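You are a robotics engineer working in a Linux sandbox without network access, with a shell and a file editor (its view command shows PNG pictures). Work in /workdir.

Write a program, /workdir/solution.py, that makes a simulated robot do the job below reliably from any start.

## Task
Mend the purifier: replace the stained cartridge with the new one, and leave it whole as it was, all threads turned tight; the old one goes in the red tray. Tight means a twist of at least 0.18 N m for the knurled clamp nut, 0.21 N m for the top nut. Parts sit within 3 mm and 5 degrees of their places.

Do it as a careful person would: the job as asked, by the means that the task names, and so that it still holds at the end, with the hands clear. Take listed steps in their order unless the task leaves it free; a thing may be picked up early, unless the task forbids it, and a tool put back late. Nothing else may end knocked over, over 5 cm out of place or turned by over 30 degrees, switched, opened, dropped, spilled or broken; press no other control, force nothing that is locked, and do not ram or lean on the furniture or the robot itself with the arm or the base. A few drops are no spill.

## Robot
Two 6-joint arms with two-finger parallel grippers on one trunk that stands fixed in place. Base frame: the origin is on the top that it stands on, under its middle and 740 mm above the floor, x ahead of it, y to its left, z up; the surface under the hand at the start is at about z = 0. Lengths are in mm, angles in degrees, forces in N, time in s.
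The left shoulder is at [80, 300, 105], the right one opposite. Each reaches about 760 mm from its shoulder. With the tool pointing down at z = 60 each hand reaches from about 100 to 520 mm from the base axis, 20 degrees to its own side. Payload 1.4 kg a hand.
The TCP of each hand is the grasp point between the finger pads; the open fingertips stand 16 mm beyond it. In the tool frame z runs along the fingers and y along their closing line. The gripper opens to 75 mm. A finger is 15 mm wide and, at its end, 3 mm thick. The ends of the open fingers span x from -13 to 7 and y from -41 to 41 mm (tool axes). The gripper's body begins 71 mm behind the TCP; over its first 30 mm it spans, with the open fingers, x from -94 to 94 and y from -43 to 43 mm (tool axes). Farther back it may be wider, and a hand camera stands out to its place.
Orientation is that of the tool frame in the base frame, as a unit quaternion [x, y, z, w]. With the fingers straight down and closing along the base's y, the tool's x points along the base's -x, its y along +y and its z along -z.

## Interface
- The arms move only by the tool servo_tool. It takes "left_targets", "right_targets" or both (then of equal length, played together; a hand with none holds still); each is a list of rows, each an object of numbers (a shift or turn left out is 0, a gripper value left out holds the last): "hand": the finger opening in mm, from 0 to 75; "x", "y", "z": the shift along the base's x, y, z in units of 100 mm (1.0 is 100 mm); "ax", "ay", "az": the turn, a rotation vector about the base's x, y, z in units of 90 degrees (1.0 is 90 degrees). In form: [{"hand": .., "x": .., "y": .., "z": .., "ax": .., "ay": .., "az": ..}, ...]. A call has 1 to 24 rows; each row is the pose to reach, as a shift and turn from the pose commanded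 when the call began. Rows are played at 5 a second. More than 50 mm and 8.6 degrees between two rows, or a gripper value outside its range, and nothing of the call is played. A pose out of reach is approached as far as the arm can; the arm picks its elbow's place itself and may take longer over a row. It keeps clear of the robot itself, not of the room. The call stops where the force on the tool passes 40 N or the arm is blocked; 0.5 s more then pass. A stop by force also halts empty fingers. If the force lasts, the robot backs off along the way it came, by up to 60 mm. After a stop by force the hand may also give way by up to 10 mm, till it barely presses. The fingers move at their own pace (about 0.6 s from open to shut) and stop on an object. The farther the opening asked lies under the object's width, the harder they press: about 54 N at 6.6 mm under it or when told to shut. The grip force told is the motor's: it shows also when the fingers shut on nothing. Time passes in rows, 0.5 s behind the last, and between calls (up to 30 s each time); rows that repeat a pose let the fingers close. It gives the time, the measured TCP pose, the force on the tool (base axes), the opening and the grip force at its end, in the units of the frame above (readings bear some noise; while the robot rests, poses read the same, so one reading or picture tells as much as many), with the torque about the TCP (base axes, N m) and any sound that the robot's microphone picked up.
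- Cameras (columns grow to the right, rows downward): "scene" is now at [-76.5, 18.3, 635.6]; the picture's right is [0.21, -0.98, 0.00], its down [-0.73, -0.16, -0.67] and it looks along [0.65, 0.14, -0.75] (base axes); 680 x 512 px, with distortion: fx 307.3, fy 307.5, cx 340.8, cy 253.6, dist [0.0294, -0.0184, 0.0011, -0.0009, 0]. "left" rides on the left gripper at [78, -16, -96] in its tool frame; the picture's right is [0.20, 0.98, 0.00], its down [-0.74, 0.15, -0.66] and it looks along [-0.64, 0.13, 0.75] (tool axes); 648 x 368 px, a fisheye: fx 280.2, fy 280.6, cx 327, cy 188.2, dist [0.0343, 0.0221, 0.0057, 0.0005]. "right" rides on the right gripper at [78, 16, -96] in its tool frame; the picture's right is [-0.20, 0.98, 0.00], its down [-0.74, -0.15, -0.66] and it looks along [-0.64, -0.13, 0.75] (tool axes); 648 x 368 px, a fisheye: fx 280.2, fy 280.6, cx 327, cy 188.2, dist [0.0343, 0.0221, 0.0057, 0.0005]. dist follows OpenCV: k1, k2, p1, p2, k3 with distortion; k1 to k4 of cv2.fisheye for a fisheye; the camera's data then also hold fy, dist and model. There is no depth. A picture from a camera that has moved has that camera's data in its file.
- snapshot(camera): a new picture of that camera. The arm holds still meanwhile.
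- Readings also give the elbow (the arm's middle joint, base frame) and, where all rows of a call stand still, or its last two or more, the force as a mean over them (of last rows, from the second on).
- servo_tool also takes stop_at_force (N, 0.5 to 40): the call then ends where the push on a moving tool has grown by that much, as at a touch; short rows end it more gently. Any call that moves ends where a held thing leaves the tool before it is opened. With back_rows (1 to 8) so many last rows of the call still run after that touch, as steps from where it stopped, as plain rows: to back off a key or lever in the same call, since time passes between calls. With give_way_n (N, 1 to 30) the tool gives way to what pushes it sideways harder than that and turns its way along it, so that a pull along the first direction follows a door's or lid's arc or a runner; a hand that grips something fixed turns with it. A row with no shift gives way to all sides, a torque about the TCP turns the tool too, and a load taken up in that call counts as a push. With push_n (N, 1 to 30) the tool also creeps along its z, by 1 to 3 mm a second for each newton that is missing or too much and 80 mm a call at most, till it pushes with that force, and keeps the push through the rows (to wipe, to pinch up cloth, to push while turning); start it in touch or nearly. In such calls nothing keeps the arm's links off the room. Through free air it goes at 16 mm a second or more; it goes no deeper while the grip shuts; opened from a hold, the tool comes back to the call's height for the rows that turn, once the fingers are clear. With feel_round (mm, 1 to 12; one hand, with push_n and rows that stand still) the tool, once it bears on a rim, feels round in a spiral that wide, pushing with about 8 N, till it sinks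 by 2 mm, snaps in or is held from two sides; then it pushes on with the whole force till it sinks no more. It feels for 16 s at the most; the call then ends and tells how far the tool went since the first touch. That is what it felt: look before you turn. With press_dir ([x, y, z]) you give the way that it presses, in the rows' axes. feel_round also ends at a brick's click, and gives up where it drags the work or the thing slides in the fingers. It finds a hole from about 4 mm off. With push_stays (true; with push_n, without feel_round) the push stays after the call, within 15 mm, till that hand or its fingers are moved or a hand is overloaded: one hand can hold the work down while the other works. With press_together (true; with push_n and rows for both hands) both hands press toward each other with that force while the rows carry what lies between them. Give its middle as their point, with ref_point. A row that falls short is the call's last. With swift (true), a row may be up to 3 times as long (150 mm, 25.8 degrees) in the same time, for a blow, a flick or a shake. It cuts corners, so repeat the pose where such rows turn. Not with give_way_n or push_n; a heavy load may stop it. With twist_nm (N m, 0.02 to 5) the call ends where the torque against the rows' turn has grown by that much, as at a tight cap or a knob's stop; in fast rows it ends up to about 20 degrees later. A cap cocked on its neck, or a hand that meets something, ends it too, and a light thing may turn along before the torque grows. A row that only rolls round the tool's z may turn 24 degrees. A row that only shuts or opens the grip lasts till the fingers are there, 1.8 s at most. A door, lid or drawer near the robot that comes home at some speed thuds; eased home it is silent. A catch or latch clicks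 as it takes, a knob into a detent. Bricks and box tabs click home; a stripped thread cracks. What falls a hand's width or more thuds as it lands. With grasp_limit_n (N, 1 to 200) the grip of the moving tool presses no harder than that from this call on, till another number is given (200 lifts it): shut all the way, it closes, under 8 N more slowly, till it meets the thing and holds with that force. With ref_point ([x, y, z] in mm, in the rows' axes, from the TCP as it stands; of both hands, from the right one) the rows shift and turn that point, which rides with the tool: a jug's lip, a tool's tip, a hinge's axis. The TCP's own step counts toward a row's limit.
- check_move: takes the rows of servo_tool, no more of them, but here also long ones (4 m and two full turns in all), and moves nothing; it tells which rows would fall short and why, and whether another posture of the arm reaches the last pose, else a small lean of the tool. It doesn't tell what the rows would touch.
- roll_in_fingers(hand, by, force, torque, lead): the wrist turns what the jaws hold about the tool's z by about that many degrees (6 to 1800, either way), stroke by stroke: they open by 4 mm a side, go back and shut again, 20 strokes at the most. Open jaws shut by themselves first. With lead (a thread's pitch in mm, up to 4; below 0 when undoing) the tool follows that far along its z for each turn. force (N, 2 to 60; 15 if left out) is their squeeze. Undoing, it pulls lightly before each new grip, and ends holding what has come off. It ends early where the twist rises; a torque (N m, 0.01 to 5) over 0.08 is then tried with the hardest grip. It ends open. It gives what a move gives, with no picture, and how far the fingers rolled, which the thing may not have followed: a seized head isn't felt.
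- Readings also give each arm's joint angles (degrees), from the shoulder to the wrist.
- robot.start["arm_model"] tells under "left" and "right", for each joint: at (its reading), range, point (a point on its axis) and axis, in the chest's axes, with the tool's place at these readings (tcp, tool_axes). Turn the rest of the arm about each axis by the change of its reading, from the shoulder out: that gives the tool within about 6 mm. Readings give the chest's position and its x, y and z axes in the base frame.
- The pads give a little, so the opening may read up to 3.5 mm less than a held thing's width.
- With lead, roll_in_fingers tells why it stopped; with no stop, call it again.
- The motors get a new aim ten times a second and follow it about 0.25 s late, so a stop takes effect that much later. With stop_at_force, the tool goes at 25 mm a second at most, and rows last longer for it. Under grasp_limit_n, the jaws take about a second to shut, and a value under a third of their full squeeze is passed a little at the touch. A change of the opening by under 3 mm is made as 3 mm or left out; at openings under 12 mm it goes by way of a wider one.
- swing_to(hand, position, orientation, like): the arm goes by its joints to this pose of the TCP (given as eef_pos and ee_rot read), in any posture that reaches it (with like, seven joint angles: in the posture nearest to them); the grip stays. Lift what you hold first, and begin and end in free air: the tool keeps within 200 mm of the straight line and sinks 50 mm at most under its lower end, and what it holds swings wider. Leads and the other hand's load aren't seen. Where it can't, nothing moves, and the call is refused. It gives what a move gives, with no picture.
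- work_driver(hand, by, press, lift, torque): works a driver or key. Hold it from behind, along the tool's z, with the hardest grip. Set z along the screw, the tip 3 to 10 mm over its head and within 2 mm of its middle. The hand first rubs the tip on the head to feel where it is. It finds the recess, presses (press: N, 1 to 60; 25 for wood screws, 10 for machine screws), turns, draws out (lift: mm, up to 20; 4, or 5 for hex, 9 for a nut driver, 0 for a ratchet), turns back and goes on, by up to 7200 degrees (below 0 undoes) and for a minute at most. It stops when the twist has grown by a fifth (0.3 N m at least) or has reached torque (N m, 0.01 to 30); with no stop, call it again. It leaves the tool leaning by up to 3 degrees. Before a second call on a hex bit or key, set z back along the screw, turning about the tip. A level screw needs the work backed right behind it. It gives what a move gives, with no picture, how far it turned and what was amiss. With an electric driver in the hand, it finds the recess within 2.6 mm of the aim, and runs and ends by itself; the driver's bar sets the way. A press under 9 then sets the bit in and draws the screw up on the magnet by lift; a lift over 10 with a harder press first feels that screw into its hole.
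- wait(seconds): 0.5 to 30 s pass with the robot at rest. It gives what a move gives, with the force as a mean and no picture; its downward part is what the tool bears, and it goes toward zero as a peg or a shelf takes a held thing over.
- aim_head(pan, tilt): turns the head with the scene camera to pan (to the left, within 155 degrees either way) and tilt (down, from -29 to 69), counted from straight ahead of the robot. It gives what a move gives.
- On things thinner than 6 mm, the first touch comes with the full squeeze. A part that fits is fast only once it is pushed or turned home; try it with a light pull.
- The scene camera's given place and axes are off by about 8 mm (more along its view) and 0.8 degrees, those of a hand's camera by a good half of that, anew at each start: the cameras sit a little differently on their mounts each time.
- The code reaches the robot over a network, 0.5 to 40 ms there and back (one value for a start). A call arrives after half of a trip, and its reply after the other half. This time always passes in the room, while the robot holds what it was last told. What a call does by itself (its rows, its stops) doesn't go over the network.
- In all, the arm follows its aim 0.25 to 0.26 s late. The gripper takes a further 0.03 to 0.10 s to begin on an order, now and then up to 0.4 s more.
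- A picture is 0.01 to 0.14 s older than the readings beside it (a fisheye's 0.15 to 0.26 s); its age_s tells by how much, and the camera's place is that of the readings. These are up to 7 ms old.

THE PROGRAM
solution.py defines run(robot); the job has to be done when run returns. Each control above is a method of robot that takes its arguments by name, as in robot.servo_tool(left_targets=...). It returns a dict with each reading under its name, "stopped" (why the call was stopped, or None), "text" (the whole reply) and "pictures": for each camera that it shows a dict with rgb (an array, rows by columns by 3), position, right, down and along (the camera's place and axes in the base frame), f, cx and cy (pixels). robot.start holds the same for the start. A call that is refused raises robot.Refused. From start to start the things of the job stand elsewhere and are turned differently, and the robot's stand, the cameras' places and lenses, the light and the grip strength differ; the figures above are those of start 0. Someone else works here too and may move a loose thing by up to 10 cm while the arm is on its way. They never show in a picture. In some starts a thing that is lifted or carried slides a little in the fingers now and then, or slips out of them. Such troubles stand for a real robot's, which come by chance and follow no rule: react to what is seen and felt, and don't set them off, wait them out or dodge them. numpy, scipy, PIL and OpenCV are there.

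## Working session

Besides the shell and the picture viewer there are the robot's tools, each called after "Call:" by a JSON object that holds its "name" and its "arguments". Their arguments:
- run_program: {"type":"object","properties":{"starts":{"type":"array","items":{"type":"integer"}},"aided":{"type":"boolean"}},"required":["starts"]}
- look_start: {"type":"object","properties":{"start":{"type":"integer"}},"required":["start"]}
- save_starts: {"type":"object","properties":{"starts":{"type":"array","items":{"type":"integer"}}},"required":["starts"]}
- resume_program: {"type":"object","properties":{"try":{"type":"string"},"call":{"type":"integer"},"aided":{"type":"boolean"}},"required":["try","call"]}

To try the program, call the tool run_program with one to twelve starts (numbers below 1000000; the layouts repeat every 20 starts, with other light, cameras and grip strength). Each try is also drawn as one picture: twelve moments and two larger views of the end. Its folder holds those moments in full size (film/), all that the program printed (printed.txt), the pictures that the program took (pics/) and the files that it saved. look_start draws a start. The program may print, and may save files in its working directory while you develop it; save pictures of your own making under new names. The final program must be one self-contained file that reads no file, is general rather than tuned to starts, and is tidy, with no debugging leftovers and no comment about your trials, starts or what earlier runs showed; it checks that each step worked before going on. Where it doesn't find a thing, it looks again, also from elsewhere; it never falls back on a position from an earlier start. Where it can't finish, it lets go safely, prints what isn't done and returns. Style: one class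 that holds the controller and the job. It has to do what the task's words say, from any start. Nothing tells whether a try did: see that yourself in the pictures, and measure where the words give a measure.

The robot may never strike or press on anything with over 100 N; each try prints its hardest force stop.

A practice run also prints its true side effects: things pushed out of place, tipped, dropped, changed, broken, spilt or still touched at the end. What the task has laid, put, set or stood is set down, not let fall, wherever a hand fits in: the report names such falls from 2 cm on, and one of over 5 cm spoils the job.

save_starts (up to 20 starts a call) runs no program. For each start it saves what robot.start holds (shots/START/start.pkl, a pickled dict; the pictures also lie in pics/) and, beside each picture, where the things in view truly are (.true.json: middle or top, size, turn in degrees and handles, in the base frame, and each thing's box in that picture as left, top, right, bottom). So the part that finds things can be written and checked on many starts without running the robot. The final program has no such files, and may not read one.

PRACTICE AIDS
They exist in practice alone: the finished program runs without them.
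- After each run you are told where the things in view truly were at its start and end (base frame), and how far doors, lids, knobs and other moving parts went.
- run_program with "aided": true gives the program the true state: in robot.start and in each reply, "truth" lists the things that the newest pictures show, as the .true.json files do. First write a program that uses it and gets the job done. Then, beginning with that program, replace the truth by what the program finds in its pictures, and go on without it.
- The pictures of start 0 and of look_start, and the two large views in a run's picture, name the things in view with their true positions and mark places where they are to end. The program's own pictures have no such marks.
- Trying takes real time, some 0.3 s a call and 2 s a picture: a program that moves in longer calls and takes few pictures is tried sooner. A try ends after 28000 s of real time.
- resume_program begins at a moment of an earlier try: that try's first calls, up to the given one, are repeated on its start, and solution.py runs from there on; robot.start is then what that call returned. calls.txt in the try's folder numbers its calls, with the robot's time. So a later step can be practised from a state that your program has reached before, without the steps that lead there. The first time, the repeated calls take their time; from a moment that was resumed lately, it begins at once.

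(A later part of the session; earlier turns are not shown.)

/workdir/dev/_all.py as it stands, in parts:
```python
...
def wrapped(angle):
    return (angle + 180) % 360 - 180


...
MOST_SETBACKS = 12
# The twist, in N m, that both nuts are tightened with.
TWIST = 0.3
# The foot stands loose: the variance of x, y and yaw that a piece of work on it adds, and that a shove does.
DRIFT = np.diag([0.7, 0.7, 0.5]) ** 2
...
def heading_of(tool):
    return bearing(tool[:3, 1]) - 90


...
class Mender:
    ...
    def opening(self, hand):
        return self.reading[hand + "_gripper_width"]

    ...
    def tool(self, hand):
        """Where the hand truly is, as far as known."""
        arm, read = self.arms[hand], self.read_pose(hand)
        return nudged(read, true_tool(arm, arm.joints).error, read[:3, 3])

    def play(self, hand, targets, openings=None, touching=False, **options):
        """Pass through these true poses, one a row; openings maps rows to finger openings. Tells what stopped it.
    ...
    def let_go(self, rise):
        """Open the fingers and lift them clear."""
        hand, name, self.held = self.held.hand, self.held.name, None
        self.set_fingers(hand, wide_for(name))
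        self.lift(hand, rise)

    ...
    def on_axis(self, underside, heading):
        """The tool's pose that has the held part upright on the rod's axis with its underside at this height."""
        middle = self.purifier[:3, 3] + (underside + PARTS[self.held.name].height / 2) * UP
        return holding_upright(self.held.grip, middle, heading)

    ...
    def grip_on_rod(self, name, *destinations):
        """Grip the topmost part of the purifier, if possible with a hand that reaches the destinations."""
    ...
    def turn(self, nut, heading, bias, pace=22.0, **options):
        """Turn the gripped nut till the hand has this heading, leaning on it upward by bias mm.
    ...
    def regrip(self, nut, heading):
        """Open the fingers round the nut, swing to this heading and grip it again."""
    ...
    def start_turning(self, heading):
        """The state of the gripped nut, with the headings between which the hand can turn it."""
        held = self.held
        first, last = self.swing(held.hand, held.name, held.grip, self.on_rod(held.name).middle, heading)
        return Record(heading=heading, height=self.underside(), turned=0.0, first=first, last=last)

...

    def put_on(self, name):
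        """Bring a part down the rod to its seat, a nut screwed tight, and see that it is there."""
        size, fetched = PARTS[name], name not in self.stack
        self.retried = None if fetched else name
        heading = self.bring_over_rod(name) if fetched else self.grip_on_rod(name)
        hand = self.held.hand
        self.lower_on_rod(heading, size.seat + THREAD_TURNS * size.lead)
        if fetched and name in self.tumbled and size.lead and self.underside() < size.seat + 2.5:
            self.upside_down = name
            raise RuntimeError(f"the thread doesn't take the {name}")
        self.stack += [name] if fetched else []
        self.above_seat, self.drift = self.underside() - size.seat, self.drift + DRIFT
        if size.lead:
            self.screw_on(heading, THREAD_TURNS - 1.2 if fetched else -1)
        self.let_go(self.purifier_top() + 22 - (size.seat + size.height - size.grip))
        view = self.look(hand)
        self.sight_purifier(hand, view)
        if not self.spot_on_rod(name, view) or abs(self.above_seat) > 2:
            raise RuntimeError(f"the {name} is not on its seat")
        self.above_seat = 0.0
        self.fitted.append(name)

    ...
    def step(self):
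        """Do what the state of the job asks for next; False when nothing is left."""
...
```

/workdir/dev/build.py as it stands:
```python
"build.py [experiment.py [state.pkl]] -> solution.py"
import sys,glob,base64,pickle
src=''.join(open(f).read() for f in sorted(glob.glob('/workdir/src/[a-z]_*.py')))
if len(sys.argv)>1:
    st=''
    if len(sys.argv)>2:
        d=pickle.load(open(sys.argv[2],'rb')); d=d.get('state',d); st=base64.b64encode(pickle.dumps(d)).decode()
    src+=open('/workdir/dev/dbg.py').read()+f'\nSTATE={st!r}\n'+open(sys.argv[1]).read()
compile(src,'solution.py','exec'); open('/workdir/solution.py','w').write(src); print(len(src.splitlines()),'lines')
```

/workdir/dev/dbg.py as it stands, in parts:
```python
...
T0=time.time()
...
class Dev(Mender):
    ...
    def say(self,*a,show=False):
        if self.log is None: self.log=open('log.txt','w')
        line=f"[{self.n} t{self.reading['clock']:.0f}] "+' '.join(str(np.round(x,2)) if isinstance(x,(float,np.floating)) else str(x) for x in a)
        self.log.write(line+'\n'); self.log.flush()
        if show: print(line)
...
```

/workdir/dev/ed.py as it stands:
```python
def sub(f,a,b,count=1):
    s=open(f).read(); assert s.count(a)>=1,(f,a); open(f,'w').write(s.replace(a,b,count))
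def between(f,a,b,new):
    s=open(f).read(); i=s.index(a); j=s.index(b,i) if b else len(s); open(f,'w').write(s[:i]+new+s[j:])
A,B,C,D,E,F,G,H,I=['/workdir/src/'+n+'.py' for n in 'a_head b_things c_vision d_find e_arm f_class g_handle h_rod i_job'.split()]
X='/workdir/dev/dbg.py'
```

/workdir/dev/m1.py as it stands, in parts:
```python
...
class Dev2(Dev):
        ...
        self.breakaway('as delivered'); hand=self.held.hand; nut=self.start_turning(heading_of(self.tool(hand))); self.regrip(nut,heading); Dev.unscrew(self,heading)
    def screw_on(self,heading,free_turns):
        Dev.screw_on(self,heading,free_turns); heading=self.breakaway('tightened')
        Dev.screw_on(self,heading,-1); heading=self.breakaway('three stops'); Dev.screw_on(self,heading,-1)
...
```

```bash
cd /workdir; for s in 108 116 113 104; do echo == $s; grep -E "BREAK |turn -?[0-9]+ .*torque|turn -(2[01]|19)[0-9][0-9] " runs/032_start$s/log.txt | grep -v "top nut" | sed 's/The torque.*//' | cut -c1-330 | head -16; done
```

```text
== 108
[169 t283] BREAK clamp nut as delivered turn [0.4, 1.1, 4.0, 6.5, 8.9, 11.7, 14.8, 17.0, 19.7, 22.1, 24.8, 27.4, 29.6, 32.4, 34.6, 37.1, 40.0, 42.4, 44.6] Tz [-0.02, -0.19, -0.16, -0.15, -0.12, -0.07, -0.11, -0.04, -0.06, -0.04, -0.04, -0.03, -0.08, -0.06, -0.03, -0.02, -0.01, -0.02, -0.04]
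[377 t639]   turn -1999 h104.6 (-3, 5)  [  1.3  -1.2 105.1] hd -53.2 F [-1.1, 0.9, 0.2] T [-0.13, -0.04, 0.05] w 23.2
[379 t647]   turn -2108 h104.5 (-3, 5)  [  1.   -0.6 104.4] hd -52.9 F [3.0, -0.4, 3.8] T [-0.02, 0.13, 0.06] w 25.0
[381 t653]   turn -2167 h104.5 (-3, 5) stopped in row 14 (left hand): the torque grew by the amount asked; the commanded pose is now the measured one [  0.8   0.1 104.4] hd -2.5 F [-1.0, -1.0, -0.2] T [0.13, 0.04, -0.01] w 23.2
[383 t658]   turn -2180 h104.5 (-3, 5) stopped in row 4 (left hand): the torque grew by the amount asked; the commanded pose is now the measured one [  1.4   1.5 105.3] hd 43.3 F [-1.5, 0.1, -0.1] T [-0.06, -0.09, -0.07] w 23.2
[403 t682] BREAK clamp nut tightened turn [-0.3, 0.8, 3.6, 6.2, 8.8, 11.9, 14.4, 17.3, 19.7, 22.1, 24.9, 27.3, 29.9, 32.4, 34.6, 37.3, 40.1, 42.4, 45.0] Tz [-0.09, -0.2, -0.2, -0.13, -0.11, -0.09, -0.07, 0.03, 0.02, -0.03, 0.01, -0.05, -0.01, 0.0, 0.0, -0.01, -0.01, -0.04, -0.03]
[404 t686]   turn -55 h104.5 (-3, 5) stopped in row 13 (left hand): the torque grew by the amount asked; the commanded pose is now the measured one [  0.1   0.2 103.7] hd -47.0 F [1.9, -0.5, 0.8] T [0.0, 0.03, -0.06] w 23.2
[406 t690]   turn -68 h104.5 (-3, 5) stopped in row 5 (left hand): the torque grew by the amount asked; the commanded pose is now the measured one [  0.2   0.2 104.7] hd 43.5 F [-1.7, 0.9, 0.6] T [-0.1, -0.17, -0.04] w 23.0
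[408 t694]   turn -82 h104.5 (-3, 5) stopped in row 5 (left hand): the torque grew by the amount asked; the commanded pose is now the measured one [ -0.3  -0.5 104.3] hd 42.1 F [0.3, 1.3, 0.9] T [-0.03, 0.15, -0.1] w 23.0
[428 t718] BREAK clamp nut three stops turn [0.8, 1.9, 4.3, 7.0, 9.9, 12.5, 15.2, 17.7, 20.3, 22.6, 25.3, 27.8, 30.1, 32.3, 35.1, 37.4, 40.1, 42.5, 45.2] Tz [-0.03, -0.1, -0.11, -0.1, -0.07, -0.02, -0.04, -0.04, 0.01, -0.01, -0.04, -0.02, -0.05, -0.01, -0.05, -0.07, 0.0, -0.03, -0.04]
[429 t721]   turn -53 h104.5 (-3, 5) stopped in row 13 (left hand): the torque grew by the amount asked; the commanded pose is now the measured one [  0.2   0.7 103.7] hd -46.1 F [1.0, -0.1, 1.1] T [0.04, -0.03, -0.01] w 23.0
[431 t726]   turn -66 h104.5 (-3, 5) stopped in row 5 (left hand): the torque grew by the amount asked; the commanded pose is now the measured one [  2.1   2.1 105. ] hd 42.4 F [-0.1, 0.1, 0.3] T [0.13, 0.12, -0.05] w 23.2
[433 t729]   turn -80 h104.5 (-3, 5) stopped in row 5 (left hand): the torque grew by the amount asked; the commanded pose is now the measured one [  1.    1.1 105.1] hd 41.4 F [-1.4, -1.1, 1.0] T [0.12, 0.01, -0.09] w 23.0
[539 t909]   turn -1915 h133.6 (-3, 5)  [  1.8  -5.3 133.5] hd -69.2 F [0.7, -0.6, 0.2] T [-0.04, 0.2, 0.04] w 30.8
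[542 t918]   turn -2024 h133.3 (-3, 5)  [  1.2  -5.  133.2] hd -69.1 F [2.1, -0.7, -0.1] T [-0.16, 0.54, 0.06] w 30.5
[545 t926]   turn -2134 h133.0 (-3, 5)  [  1.   -3.2 132.8] hd -69.4 F [1.3, -0.4, 1.7] T [-0.19, 0.05, 0.06] w 30.8
== 116
[153 t251] BREAK clamp nut as delivered turn [0.3, 1.1, 3.7, 6.2, 9.0, 11.7, 14.3, 16.8, 19.5, 22.0, 24.7, 27.0, 29.6, 32.3, 34.4, 36.9, 39.5, 42.2, 44.4] Tz [-0.02, -0.24, -0.17, -0.16, -0.1, -0.13, -0.1, -0.07, -0.06, -0.06, -0.07, -0.06, -0.08, -0.03, 0.0, -0.02, -0.02, -0.03, -0.06]
[381 t649]   turn -2002 h105.7 (-3, 5)  [  0.5   0.5 105.5] hd 37.7 F [0.5, 1.3, 3.3] T [-0.44, -0.04, 0.04] w 23.4
[383 t657]   turn -2111 h105.3 (-3, 5)  [  0.4   0.6 105.9] hd 37.5 F [0.5, 0.0, 2.3] T [-0.02, -0.04, 0.01] w 24.7
[385 t664]   turn -2159 h105.2 (-3, 5) stopped in row 12 (right hand): the torque grew by the amount asked; the commanded pose is now the measured one [  1.    0.3 105.3] hd -261.1 F [-0.8, 0.7, 0.7] T [-0.08, -0.29, 0.1] w 24.2
[387 t667]   turn -2162 h105.1 (-3, 5) stopped in row 3 (right hand): the torque grew by the amount asked; the commanded pose is now the measured one [  1.3  -0.1 104.9] hd -216.2 F [1.2, 0.0, 0.1] T [0.01, 0.05, 0.08] w 23.4
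[407 t691] BREAK clamp nut tightened turn [-1.1, -0.7, 1.1, 4.5, 7.4, 10.0, 12.8, 15.5, 18.2, 20.8, 23.8, 26.2, 29.1, 31.4, 33.9, 36.2, 39.0, 41.0, 43.8] Tz [-0.03, -0.34, -0.37, -0.24, -0.19, -0.15, -0.13, -0.11, -0.1, -0.07, -0.05, -0.06, -0.03, -0.04, -0.02, -0.04, -0.03, 0.0, -0.03]
[408 t695]   turn -46 h104.5 (-3, 5) stopped in row 11 (right hand): the torque grew by the amount asked; the commanded pose is now the measured one [  0.1  -0.6 104.5] hd 63.2 F [-0.7, 1.2, -0.1] T [-0.08, 0.07, 0.0] w 23.1
[410 t699]   turn -58 h104.5 (-3, 5) stopped in row 5 (right hand): the torque grew by the amount asked; the commanded pose is now the measured one [  0.8   0.2 104.5] hd -207.8 F [0.2, 0.5, -0.3] T [-0.23, -0.01, -0.06] w 23.1
[412 t703]   turn -72 h104.5 (-3, 5) stopped in row 5 (right hand): the torque grew by the amount asked; the commanded pose is now the measured one [  0.1   0.7 104. ] hd -208.8 F [-1.3, -0.4, -0.3] T [-0.02, -0.09, -0.08] w 23.4
[432 t727] BREAK clamp nut three stops turn [1.0, 2.0, 4.3, 6.6, 9.5, 11.9, 14.8, 17.7, 20.2, 23.0, 25.4, 28.0, 30.7, 33.1, 35.4, 38.0, 40.5, 43.1, 45.5] Tz [-0.02, -0.11, -0.13, -0.17, -0.13, -0.11, -0.06, -0.07, -0.05, -0.09, -0.07, -0.04, -0.05, -0.03, -0.04, 0.0, -0.04, -0.06, -0.06]
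[433 t731]   turn -50 h104.5 (-3, 5) stopped in row 12 (right hand): the torque grew by the amount asked; the commanded pose is now the measured one [  0.7   1.1 103.7] hd 66.3 F [0.9, 0.0, -0.2] T [0.02, 0.21, -0.03] w 23.4
[435 t735]   turn -61 h104.5 (-3, 5) stopped in row 4 (right hand): the torque grew by the amount asked; the commanded pose is now the measured one [  1.1  -0.3 103.6] hd -207.1 F [-0.5, 0.1, -0.6] T [0.11, -0.07, -0.09] w 23.1
[437 t739]   turn -73 h104.5 (-3, 5) stopped in row 5 (right hand): the torque grew by the amount asked; the commanded pose is now the measured one [  0.1   0.5 104.3] hd -208.0 F [-1.9, 0.2, -0.3] T [-0.08, -0.16, -0.08] w 23.4
[542 t919]   turn -1922 h132.9 (-3, 5)  [  0.8  -0.4 134.6] hd 29.5 F [-0.6, 0.3, 2.6] T [-0.26, -0.2, -0.01] w 30.7
[544 t927]   turn -2031 h132.6 (-3, 5)  [  1.4   0.4 134.1] hd 29.3 F [-1.1, -1.3, 1.8] T [-0.1, -0.19, 0.08] w 30.7
[546 t935]   turn -2140 h132.5 (-3, 5)  [  1.2  -0.1 131.9] hd 29.9 F [-0.9, 1.3, 1.4] T [-0.31, -0.28, 0.04] w 30.4
== 113
[163 t265] BREAK clamp nut as delivered turn [0.3, 1.4, 3.9, 7.0, 10.2, 12.6, 14.6, 16.1, 18.4, 20.7, 23.5, 26.7, 29.1, 31.9, 34.4, 36.6, 39.6, 41.6, 44.1] Tz [0.04, -0.1, -0.1, 0.0, 0.1, 0.1, 0.07, -0.2, -0.18, -0.21, -0.17, -0.11, -0.08, 0.0, 0.0, -0.04, -0.05, -0.05, -0.03]
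[369 t630]   turn -1997 h105.7 (-3, 5)  [  3.3   1.1 105.5] hd 23.9 F [0.8, 0.9, 0.7] T [-0.3, -0.07, 0.03] w 23.0
[371 t638]   turn -2106 h105.3 (-3, 5)  [  2.5   1.8 106.1] hd 24.1 F [0.8, 0.2, 1.3] T [-0.07, -0.1, 0.05] w 24.8
[373 t645]   turn -2180 h105.1 (-3, 5) stopped in row 17 (right hand): the torque grew by the amount asked; the commanded pose is now the measured one [  1.9   1.3 105.3] hd 59.7 F [1.2, 0.0, 0.2] T [0.19, 0.18, -0.04] w 23.4
[375 t650]   turn -2204 h105.0 (-3, 5) stopped in row 6 (right hand): the torque grew by the amount asked; the commanded pose is now the measured one [  0.9   1.1 104.6] hd -250.6 F [0.6, 0.0, -0.4] T [-0.1, 0.35, -0.01] w 24.8
[395 t675] BREAK clamp nut tightened turn [0.8, 3.2, 5.1, 6.7, 8.7, 10.8, 13.7, 15.9, 18.3, 19.3, 21.3, 24.2, 26.3, 28.5, 31.0, 33.5, 37.1, 39.4, 42.8] Tz [0.14, 0.18, 0.04, -0.09, -0.19, -0.25, -0.23, -0.19, -0.29, -0.45, -0.57, -0.58, -0.6, -0.56, -0.66, -0.53, -0.35, -0.34, -0.27]
[396 t678]   turn -23 h104.6 (-3, 5) stopped in row 6 (right hand): the torque grew by the amount asked; the commanded pose is now the measured one [ -0.4  -3.4 104.8] hd 51.0 F [-0.2, 0.7, 1.2] T [0.1, 0.04, -0.04] w 23.0
[398 t682]   turn -24 h104.6 (-3, 5) stopped in row 2 (right hand): the torque grew by the amount asked; the commanded pose is now the measured one [ -0.2  -0.1 104.8] hd -222.4 F [-0.1, 0.4, 0.1] T [-0.07, 0.04, -0.09] w 23.4
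[400 t684]   turn -25 h104.6 (-3, 5) stopped in row 2 (right hand): the torque grew by the amount asked; the commanded pose is now the measured one [ -0.6   0.2 104.8] hd -222.5 F [-2.0, -1.9, -0.3] T [0.1, 0.07, -0.1] w 23.0
[420 t709] BREAK clamp nut three stops turn [0.5, 0.9, 1.8, 4.0, 6.4, 9.2, 12.2, 15.6, 18.0, 20.9, 23.8, 26.3, 29.0, 31.3, 34.0, 36.7, 39.4, 42.4, 44.9] Tz [-0.05, -0.27, -0.56, -0.54, -0.51, -0.47, -0.41, -0.32, -0.28, -0.26, -0.18, -0.14, -0.13, -0.11, -0.1, -0.14, -0.16, -0.05, 0.05]
[422 t711]   turn -16 h104.6 (-3, 5) stopped in row 5 (right hand): the torque grew by the amount asked; the commanded pose is now the measured one [  0.2   5.6 104.2] hd 86.7 F [0.2, -0.7, -1.2] T [0.0, 0.22, 0.1] w 23.8
[424 t716]   turn -22 h104.6 (-3, 5) stopped in row 3 (right hand): the torque grew by the amount asked; the commanded pose is now the measured one [  0.6  -0.  104.6] hd -223.3 F [-1.5, -1.5, 0.6] T [-0.01, -0.01, -0.11] w 23.4
[426 t719]   turn -28 h104.5 (-3, 5) stopped in row 3 (right hand): the torque grew by the amount asked; the commanded pose is now the measured one [  0.6  -0.  104.4] hd -224.2 F [-1.1, -0.1, -0.2] T [-0.18, 0.09, -0.09] w 23.4
[535 t907]   turn -1909 h133.4 (-3, 5)  [  0.5  -0.5 133. ] hd 7.5 F [-2.0, -0.9, 0.4] T [-0.39, -0.11, 0.11] w 30.6
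[537 t915]   turn -2018 h133.1 (-3, 5)  [ -0.3  -0.2 133.8] hd 7.7 F [-0.8, -0.7, 1.9] T [-0.25, -0.09, 0.02] w 30.6
[539 t923]   turn -2126 h132.8 (-3, 5)  [  0.4  -0.1 132.6] hd 7.9 F [-0.1, 2.1, 1.4] T [-0.55, 0.04, 0.04] w 31.0
== 104
[147 t234] BREAK clamp nut as delivered turn [0.4, 1.1, 3.8, 6.1, 9.0, 12.1, 14.5, 17.0, 20.0, 22.1, 24.7, 27.6, 29.6, 32.5, 35.2, 37.0, 39.6, 42.2, 44.7] Tz [-0.04, -0.21, -0.17, -0.16, -0.2, -0.05, -0.04, -0.04, -0.02, -0.01, -0.02, -0.07, -0.13, -0.03, 0.02, -0.04, -0.07, -0.03, -0.05]
[370 t630]   turn -2002 h105.8 (-3, 5)  [  0.7   0.1 107.3] hd 12.0 F [-1.4, -0.9, 1.9] T [-0.16, -0.04, 0.04] w 24.8
[372 t638]   turn -2112 h105.4 (-3, 5)  [  0.7  -0.5 106.3] hd 12.3 F [-0.5, -1.1, 2.0] T [-0.14, -0.01, 0.05] w 23.4
[375 t646]   turn -2180 h105.2 (-3, 5) stopped in row 16 (right hand): the torque grew by the amount asked; the commanded pose is now the measured one [  3.    3.7 107.4] hd 53.0 F [-0.4, -0.6, -1.0] T [0.01, 0.17, -0.05] w 23.1
[377 t650]   turn -2182 h105.1 (-3, 5) stopped in row 3 (right hand): the torque grew by the amount asked; the commanded pose is now the measured one [ -0.5   2.3 104.9] hd -240.2 F [-6.4, -3.1, -2.9] T [0.32, -0.35, -0.11] w 24.8
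[397 t674] BREAK clamp nut tightened turn [0.5, 2.2, 4.6, 7.2, 10.2, 12.0, 13.8, 16.5, 19.6, 22.1, 24.8, 27.4, 29.6, 32.8, 35.2, 37.7, 40.6, 42.8, 45.2] Tz [0.09, -0.02, -0.04, -0.01, 0.05, -0.09, -0.24, -0.17, -0.11, -0.12, -0.07, -0.07, -0.08, 0.01, -0.03, -0.07, 0.01, 0.01, 0.01]
[398 t677]   turn -29 h105.0 (-3, 5) stopped in row 8 (right hand): the torque grew by the amount asked; the commanded pose is now the measured one [ -0.8  -0.1 105.6] hd 56.1 F [0.7, 0.1, 0.9] T [0.0, 0.07, 0.03] w 23.4
[400 t681]   turn -35 h105.0 (-3, 5) stopped in row 3 (right hand): the torque grew by the amount asked; the commanded pose is now the measured one [ -0.8   2.1 107. ] hd -241.8 F [-0.3, -0.3, -2.3] T [-0.23, 0.35, -0.05] w 24.8
[402 t684]   turn -36 h105.0 (-3, 5) stopped in row 3 (right hand): the torque grew by the amount asked; the commanded pose is now the measured one [  0.1   1.  105.1] hd -236.1 F [0.2, 0.6, 0.2] T [0.01, -0.19, -0.07] w 24.8
[422 t707] BREAK clamp nut three stops turn [0.3, 2.2, 3.7, 5.2, 7.6, 10.9, 13.5, 16.7, 19.4, 21.4, 24.4, 27.0, 29.6, 32.1, 34.9, 37.0, 39.4, 42.5, 44.8] Tz [0.12, -0.04, -0.13, -0.34, -0.31, -0.25, -0.15, -0.13, -0.05, -0.08, -0.04, -0.04, -0.02, -0.01, -0.01, -0.05, -0.03, 0.02, -0.03]
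[423 t711]   turn -38 h105.0 (-3, 5) stopped in row 10 (right hand): the torque grew by the amount asked; the commanded pose is now the measured one [ -1.8  -1.9 105.6] hd 50.7 F [0.7, -0.3, -0.2] T [0.06, 0.17, -0.04] w 23.1
[425 t714]   turn -39 h105.0 (-3, 5) stopped in row 3 (right hand): the torque grew by the amount asked; the commanded pose is now the measured one [ -0.4   0.8 105.6] hd -232.1 F [-5.1, -2.0, -2.8] T [-0.06, 0.06, -0.03] w 24.1
[427 t717]   turn -39 h105.0 (-3, 5) stopped in row 2 (right hand): the torque grew by the amount asked; the commanded pose is now the measured one [ -0.8   1.7 106. ] hd -230.7 F [-2.5, -1.6, 0.0] T [0.13, -0.19, 0.12] w 23.8
[529 t895]   turn -1901 h133.5 (-3, 5)  [  0.5  -1.  133.8] hd 3.3 F [0.6, 1.5, 3.1] T [0.02, -0.07, -0.05] w 30.7
[531 t903]   turn -2011 h133.2 (-3, 5)  [  1.3  -0.5 133.4] hd 3.8 F [-1.1, -0.2, 0.3] T [-0.07, 0.0, 0.04] w 30.7
[533 t913]   turn -2120 h132.9 (-3, 5)  [  0.1   0.1 132.3] hd 4.1 F [0.0, -0.1, 1.5] T [-0.15, 0.06, 0.05] w 31.0
```

```bash
cd /workdir/dev; grep -n "sight" ../runs/032_start113/log.txt | awk -F'drift' '{split($1,a," "); print a[1], $2}' | awk '{s=$0; gsub(/[\[\]]/," "); if ($3*$3+$4*$4>4 || $5*$5>1) print s}' | head; python - <<'E'
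from ed import *
between(H,'    def screw_on(self','    def put_on(self','''    def bears_twist(self, nut):
        """Wind the gripped nut on by small steps; whether it comes to bear the tight twist while the hand rests."""
        for heading in np.arange(nut.heading - 2, max(nut.heading - 25, nut.first), -2):
            self.turn(nut, heading, -3, 5)
            if self.reading[self.held.hand + "_ft_torque"][2] > TIGHT:
                return True
        return False

    def screw_on(self, heading, free_turns):
        """Run the held nut down its thread and tighten it. A new grip may ease it, so it is tried in the last one.

        A nut that hasn't been turned the whole length of the thread may only have caught, and is tried twice."""
        nut, tight = self.start_turning(heading), False
        for stroke in range(45):
            if stroke:
                self.regrip(nut, nut.last)
            slowly, was_tight = tight or nut.turned < -360 * free_turns, tight
            end, pace = (max(nut.first, nut.heading - 110), 5) if slowly else (nut.first, 22)
            tight = "torque" in self.turn(nut, end, -3, pace, twist_nm=TWIST) and self.bears_twist(nut)
            if tight and (was_tight or nut.turned < -360 * THREAD_TURNS):
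                return
            if nut.turned < -360 * (THREAD_TURNS + 3):
                break
        raise RuntimeError(f"the {self.held.name} doesn't get tight")

''')
sub(B,'''# The twist, in N m, that both nuts are tightened with.
TWIST = 0.3
''','''# In N m: the twist that ends a stroke, and the reading, friction included, at which either nut counts as tight.
TWIST, TIGHT = 0.3, 0.35
''')
E
cat > m2.py <<'E'
import random
class Dev2(Dev):
    """tightens each nut several times, the old way and the new, and measures what undoes it in the same grip"""
    def breakaway(self,tag):
        hand=self.held.hand; h=heading_of(self.tool(hand)); nut=self.start_turning(h); rows=[]; room=nut.last-h
        for k in [1,2,3,4,5,6,8,11,15,20,26,33]:
            self.play(hand,[self.on_axis(nut.height,h+k)]*3,touching=True)
            rows.append((wrapped(heading_of(self.tool(hand))-h),self.reading[hand+'_ft_torque'][2]))
        a,t=np.array(rows).T
        self.say('BREAK',self.held.name,tag,'turn',a.round(1).tolist(),'Tz',t.tolist(),'w',self.opening(hand))
        self.res.setdefault((self.held.name,tag),[]).append(round(float(-t.min()),2)); return h+33
    def old_way(self,heading):
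        nut, withstood = self.start_turning(heading), False
        for stroke in range(6):
            if stroke: self.regrip(nut, nut.last)
            before=nut.turned
            stopped = "torque" in self.turn(nut, max(nut.first, nut.heading - 110), -3, 5, twist_nm=TWIST)
            if stopped and withstood and before - nut.turned < 40: return
            withstood = stopped
    def cycles(self,name,ways):
        global THREAD_TURNS
        heading=self.grip_on_rod(name); keep=THREAD_TURNS
        for way in ways:
            nut=self.start_turning(heading); self.regrip(nut,nut.first); self.turn(nut,nut.first+self.rng.uniform(30,70),0,5); heading=nut.last-self.rng.uniform(0,15); self.regrip(nut,heading)
            THREAD_TURNS=-0.1
            self.old_way(heading) if way=='old' else self.screw_on(heading,-1)
            THREAD_TURNS=keep; self.say('  DONE',way); self.breakaway(way); heading=heading_of(self.tool(self.held.hand)); heading=nut.first+(heading-nut.first+20)%360-20
        nut=self.start_turning(heading); self.regrip(nut,(nut.first+nut.last)/2); self.let_go(40); self.above_seat=0.0
def run(robot):
    m=Dev2(robot); m.res={}; m.rng=random.Random(int(robot.start['pictures']['scene']['rgb'].astype(float).sum()))
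    try:
        m.step(); m.cycles('top nut',['new','new'])
        for _ in range(14):
            if m.stack[-1]=='clamp nut' and not m.held: break
            try: m.step()
            except RuntimeError as e: print(e)
        m.cycles('clamp nut',['new','old','new','old','new','new'])
    except BaseException: m.say(traceback.format_exc()[-500:],show=True)
    m.say('END',m.res,f'wall {time.time()-T0:.0f}',show=True)
E
python build.py m2.py
```

```text
289:[422  [ 1.2 -1.7] 7.0
421:[590  [ 2.5 -7.8] -4.3
2075 lines
```

Call:
{"name": "run_program", "arguments": {"starts": [108,116,113,104]}}

```text
start 108: the program ran to its end; ended at 353 s after 210 calls; force stops 0; side effects: wf nut is still touched; picture: runs/033_start108/film.png
truly, at the start (base frame, mm): purifier foot middle [400.0, 132.0, 72.0], turned -91.0 degrees; new cartridge middle [327.0, 438.0, 19.0], turned 17.0 degrees; purifier housing middle [400.0, 144.0, 79.0], turned -91.0 degrees; top nut middle [400.0, 144.0, 143.0], turned -91.0 degrees; scrap top [296.0, -116.0, 4.0], turned -88.0 degrees; spare board middle [310.0, 340.0, 10.0], turned -90.0 degrees; purifier leaflet middle [607.0, 230.0, 133.0], turned -93.0 degrees; red tray middle [296.0, -116.0, 15.0], turned -88.0 degrees
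truly, at the end (base frame, mm): purifier foot middle [401.0, 133.0, 72.0], turned -89.0 degrees; new cartridge middle [243.0, 53.0, 35.0], turned 149.0 degrees; pressure disc middle [400.0, 145.0, 100.0], turned -88.0 degrees; purifier housing middle [241.0, 493.0, 55.0], turned -18.0 degrees; knurled clamp nut middle [400.0, 145.0, 113.0], turned -82.0 degrees; top nut middle [143.0, -45.0, 9.0], turned -132.0 degrees; stained cartridge middle [400.0, 145.0, 59.0], turned -89.0 degrees; scrap top [296.0, -116.0, 4.0], turned -88.0 degrees; purifier leaflet middle [607.0, 230.0, 133.0], turned -93.0 degrees; spare board middle [310.0, 340.0, 10.0], turned -90.0 degrees; red tray middle [296.0, -116.0, 15.0], turned -88.0 degrees
[210 t353] ^
  File "solution.py", line 2043, in breakaway
    self.play(hand,[self.on_axis(nut.height,h+k)]*3,touching=True)
    ~~~~~~~~~^^^^^^^^^^^^^^^^^^^^^^^^^^^^^^^^^^^^^^^^^^^^^^^^^^^^^
  File "solution.py", line 2004, in play
    r=Mender.play(self,hand,targets,*a,**k); who=sys._getframe(1).f_code.co_name; who=sys._getframe(2).f_code.co_name if who=='play' else who
  File "solution.py", line 833, in play
    raise RuntimeError(f"the {hand} hand can't reach")
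RuntimeError: the left hand can't reach

[210 t353] END {('top nut', 'new'): [0.26, 0.31], ('clamp nut', 'new'): [0.25]} wall 1925

start 116: the program ran to its end; ended at 501 s after 308 calls; force stops 0; side effects: wf disc is still touched; wf nut is still touched; picture: runs/033_start116/film.png
truly, at the start (base frame, mm): purifier foot middle [178.0, -76.0, 72.0], turned -70.0 degrees; new cartridge middle [242.0, 142.0, 43.0], turned 81.0 degrees; purifier housing middle [174.0, -65.0, 79.0], turned -70.0 degrees; top nut middle [174.0, -65.0, 143.0], turned -70.0 degrees; scrap top [216.0, -354.0, 4.0], turned -63.0 degrees; red tray middle [216.0, -354.0, 15.0], turned -63.0 degrees; purifier leaflet middle [478.0, 64.0, 133.0], turned -94.0 degrees; spare board middle [210.0, 140.0, 10.0], turned -90.0 degrees
truly, at the end (base frame, mm): purifier foot middle [184.0, -78.0, 72.0], turned -61.0 degrees; new cartridge middle [242.0, 142.0, 43.0], turned 81.0 degrees; pressure disc middle [177.0, -67.0, 100.0], turned -46.0 degrees; purifier housing middle [315.0, 417.0, 55.0], turned 34.0 degrees; knurled clamp nut middle [178.0, -67.0, 113.0], turned -78.0 degrees; top nut middle [377.0, -282.0, 9.0], turned -110.0 degrees; stained cartridge middle [178.0, -67.0, 59.0], turned -63.0 degrees; scrap top [216.0, -354.0, 4.0], turned -63.0 degrees; spare board middle [210.0, 140.0, 10.0], turned -90.0 degrees; red tray middle [216.0, -354.0, 15.0], turned -63.0 degrees; purifier leaflet middle [478.0, 64.0, 133.0], turned -94.0 degrees
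[308 t501] 
  File "solution.py", line 2043, in breakaway
    self.play(hand,[self.on_axis(nut.height,h+k)]*3,touching=True)
    ~~~~~~~~~^^^^^^^^^^^^^^^^^^^^^^^^^^^^^^^^^^^^^^^^^^^^^^^^^^^^^
  File "solution.py", line 2004, in play
    r=Mender.play(self,hand,targets,*a,**k); who=sys._getframe(1).f_code.co_name; who=sys._getframe(2).f_code.co_name if who=='play' else who
  File "solution.py", line 833, in play
    raise RuntimeError(f"the {hand} hand can't reach")
RuntimeError: the right hand can't reach

[308 t501] END {('top nut', 'new'): [0.38, 0.36], ('clamp nut', 'new'): [0.36, 0.4, 0.25], ('clamp nut', 'old'): [0.18, 0.15]} wall 3197

start 113: the program ran to its end; ended at 360 s after 226 calls; force stops 0; side effects: wf nut is still touched; picture: runs/033_start113/film.png
truly, at the start (base frame, mm): purifier foot middle [257.0, -50.0, 72.0], turned -124.0 degrees; new cartridge middle [369.0, 187.0, 19.0], turned -88.0 degrees; purifier housing middle [264.0, -39.0, 79.0], turned -124.0 degrees; top nut middle [264.0, -39.0, 143.0], turned -124.0 degrees; scrap top [267.0, -262.0, 4.0], turned -87.0 degrees; red tray middle [267.0, -262.0, 15.0], turned -87.0 degrees; purifier leaflet middle [524.0, 151.0, 133.0], turned -86.0 degrees; spare board middle [260.0, 190.0, 10.0], turned -90.0 degrees
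truly, at the end (base frame, mm): purifier foot middle [258.0, -51.0, 72.0], turned -123.0 degrees; new cartridge middle [149.0, 41.0, 35.0], turned -20.0 degrees; pressure disc middle [265.0, -41.0, 100.0], turned -122.0 degrees; purifier housing middle [451.0, -261.0, 55.0], turned -169.0 degrees; knurled clamp nut middle [265.0, -41.0, 113.0], turned -88.0 degrees; top nut middle [323.0, -439.0, 9.0], turned 144.0 degrees; stained cartridge middle [265.0, -41.0, 59.0], turned -122.0 degrees; scrap top [267.0, -262.0, 4.0], turned -87.0 degrees; spare board middle [260.0, 190.0, 10.0], turned -90.0 degrees; red tray middle [267.0, -262.0, 15.0], turned -87.0 degrees; purifier leaflet middle [524.0, 151.0, 133.0], turned -86.0 degrees
[226 t360] :.0f} h{nut.height:.1f} {a} {r}',self.held.hand); return r
  File "solution.py", line 1681, in turn
    stopped = self.play(hand, targets, touching=True, swift=pace > 8, **options)
  File "solution.py", line 2004, in play
    r=Mender.play(self,hand,targets,*a,**k); who=sys._getframe(1).f_code.co_name; who=sys._getframe(2).f_code.co_name if who=='play' else who
  File "solution.py", line 833, in play
    raise RuntimeError(f"the {hand} hand can't reach")
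RuntimeError: the right hand can't reach

[226 t360] END {('top nut', 'new'): [0.3, 0.25], ('clamp nut', 'new'): [0.3], ('clamp nut', 'old'): [0.19]} wall 1966

start 104: the program ran to its end; ended at 306 s after 198 calls; force stops 0; side effects: wf nut is still touched; picture: runs/033_start104/film.png
truly, at the start (base frame, mm): purifier foot middle [372.0, -52.0, 72.0], turned -64.0 degrees; new cartridge middle [327.0, 158.0, 43.0], turned 100.0 degrees; purifier housing middle [367.0, -41.0, 79.0], turned -64.0 degrees; top nut middle [367.0, -41.0, 143.0], turned -64.0 degrees; scrap top [306.0, -307.0, 4.0], turned -91.0 degrees; red tray middle [306.0, -307.0, 15.0], turned -91.0 degrees; spare board middle [310.0, 190.0, 10.0], turned -90.0 degrees; purifier leaflet middle [583.0, 167.0, 133.0], turned -90.0 degrees
truly, at the end (base frame, mm): purifier foot middle [393.0, -44.0, 72.0], turned -55.0 degrees; new cartridge middle [327.0, 158.0, 43.0], turned 100.0 degrees; pressure disc middle [386.0, -35.0, 100.0], turned -53.0 degrees; purifier housing middle [223.0, -89.0, 55.0], turned -34.0 degrees; knurled clamp nut middle [386.0, -34.0, 113.0], turned -37.0 degrees; top nut middle [100.0, -49.0, 9.0], turned -111.0 degrees; stained cartridge middle [386.0, -34.0, 59.0], turned -54.0 degrees; scrap top [306.0, -307.0, 4.0], turned -91.0 degrees; spare board middle [310.0, 190.0, 10.0], turned -90.0 degrees; purifier leaflet middle [583.0, 167.0, 133.0], turned -90.0 degrees; red tray middle [306.0, -307.0, 15.0], turned -91.0 degrees
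the top nut slipped out of the fingers
[198 t306] 
  File "solution.py", line 2043, in breakaway
    self.play(hand,[self.on_axis(nut.height,h+k)]*3,touching=True)
    ~~~~~~~~~^^^^^^^^^^^^^^^^^^^^^^^^^^^^^^^^^^^^^^^^^^^^^^^^^^^^^
  File "solution.py", line 2004, in play
    r=Mender.play(self,hand,targets,*a,**k); who=sys._getframe(1).f_code.co_name; who=sys._getframe(2).f_code.co_name if who=='play' else who
  File "solution.py", line 833, in play
    raise RuntimeError(f"the {hand} hand can't reach")
RuntimeError: the right hand can't reach

[198 t306] END {('top nut', 'new'): [0.37, 0.43], ('clamp nut', 'new'): [0.33]} wall 1752
```

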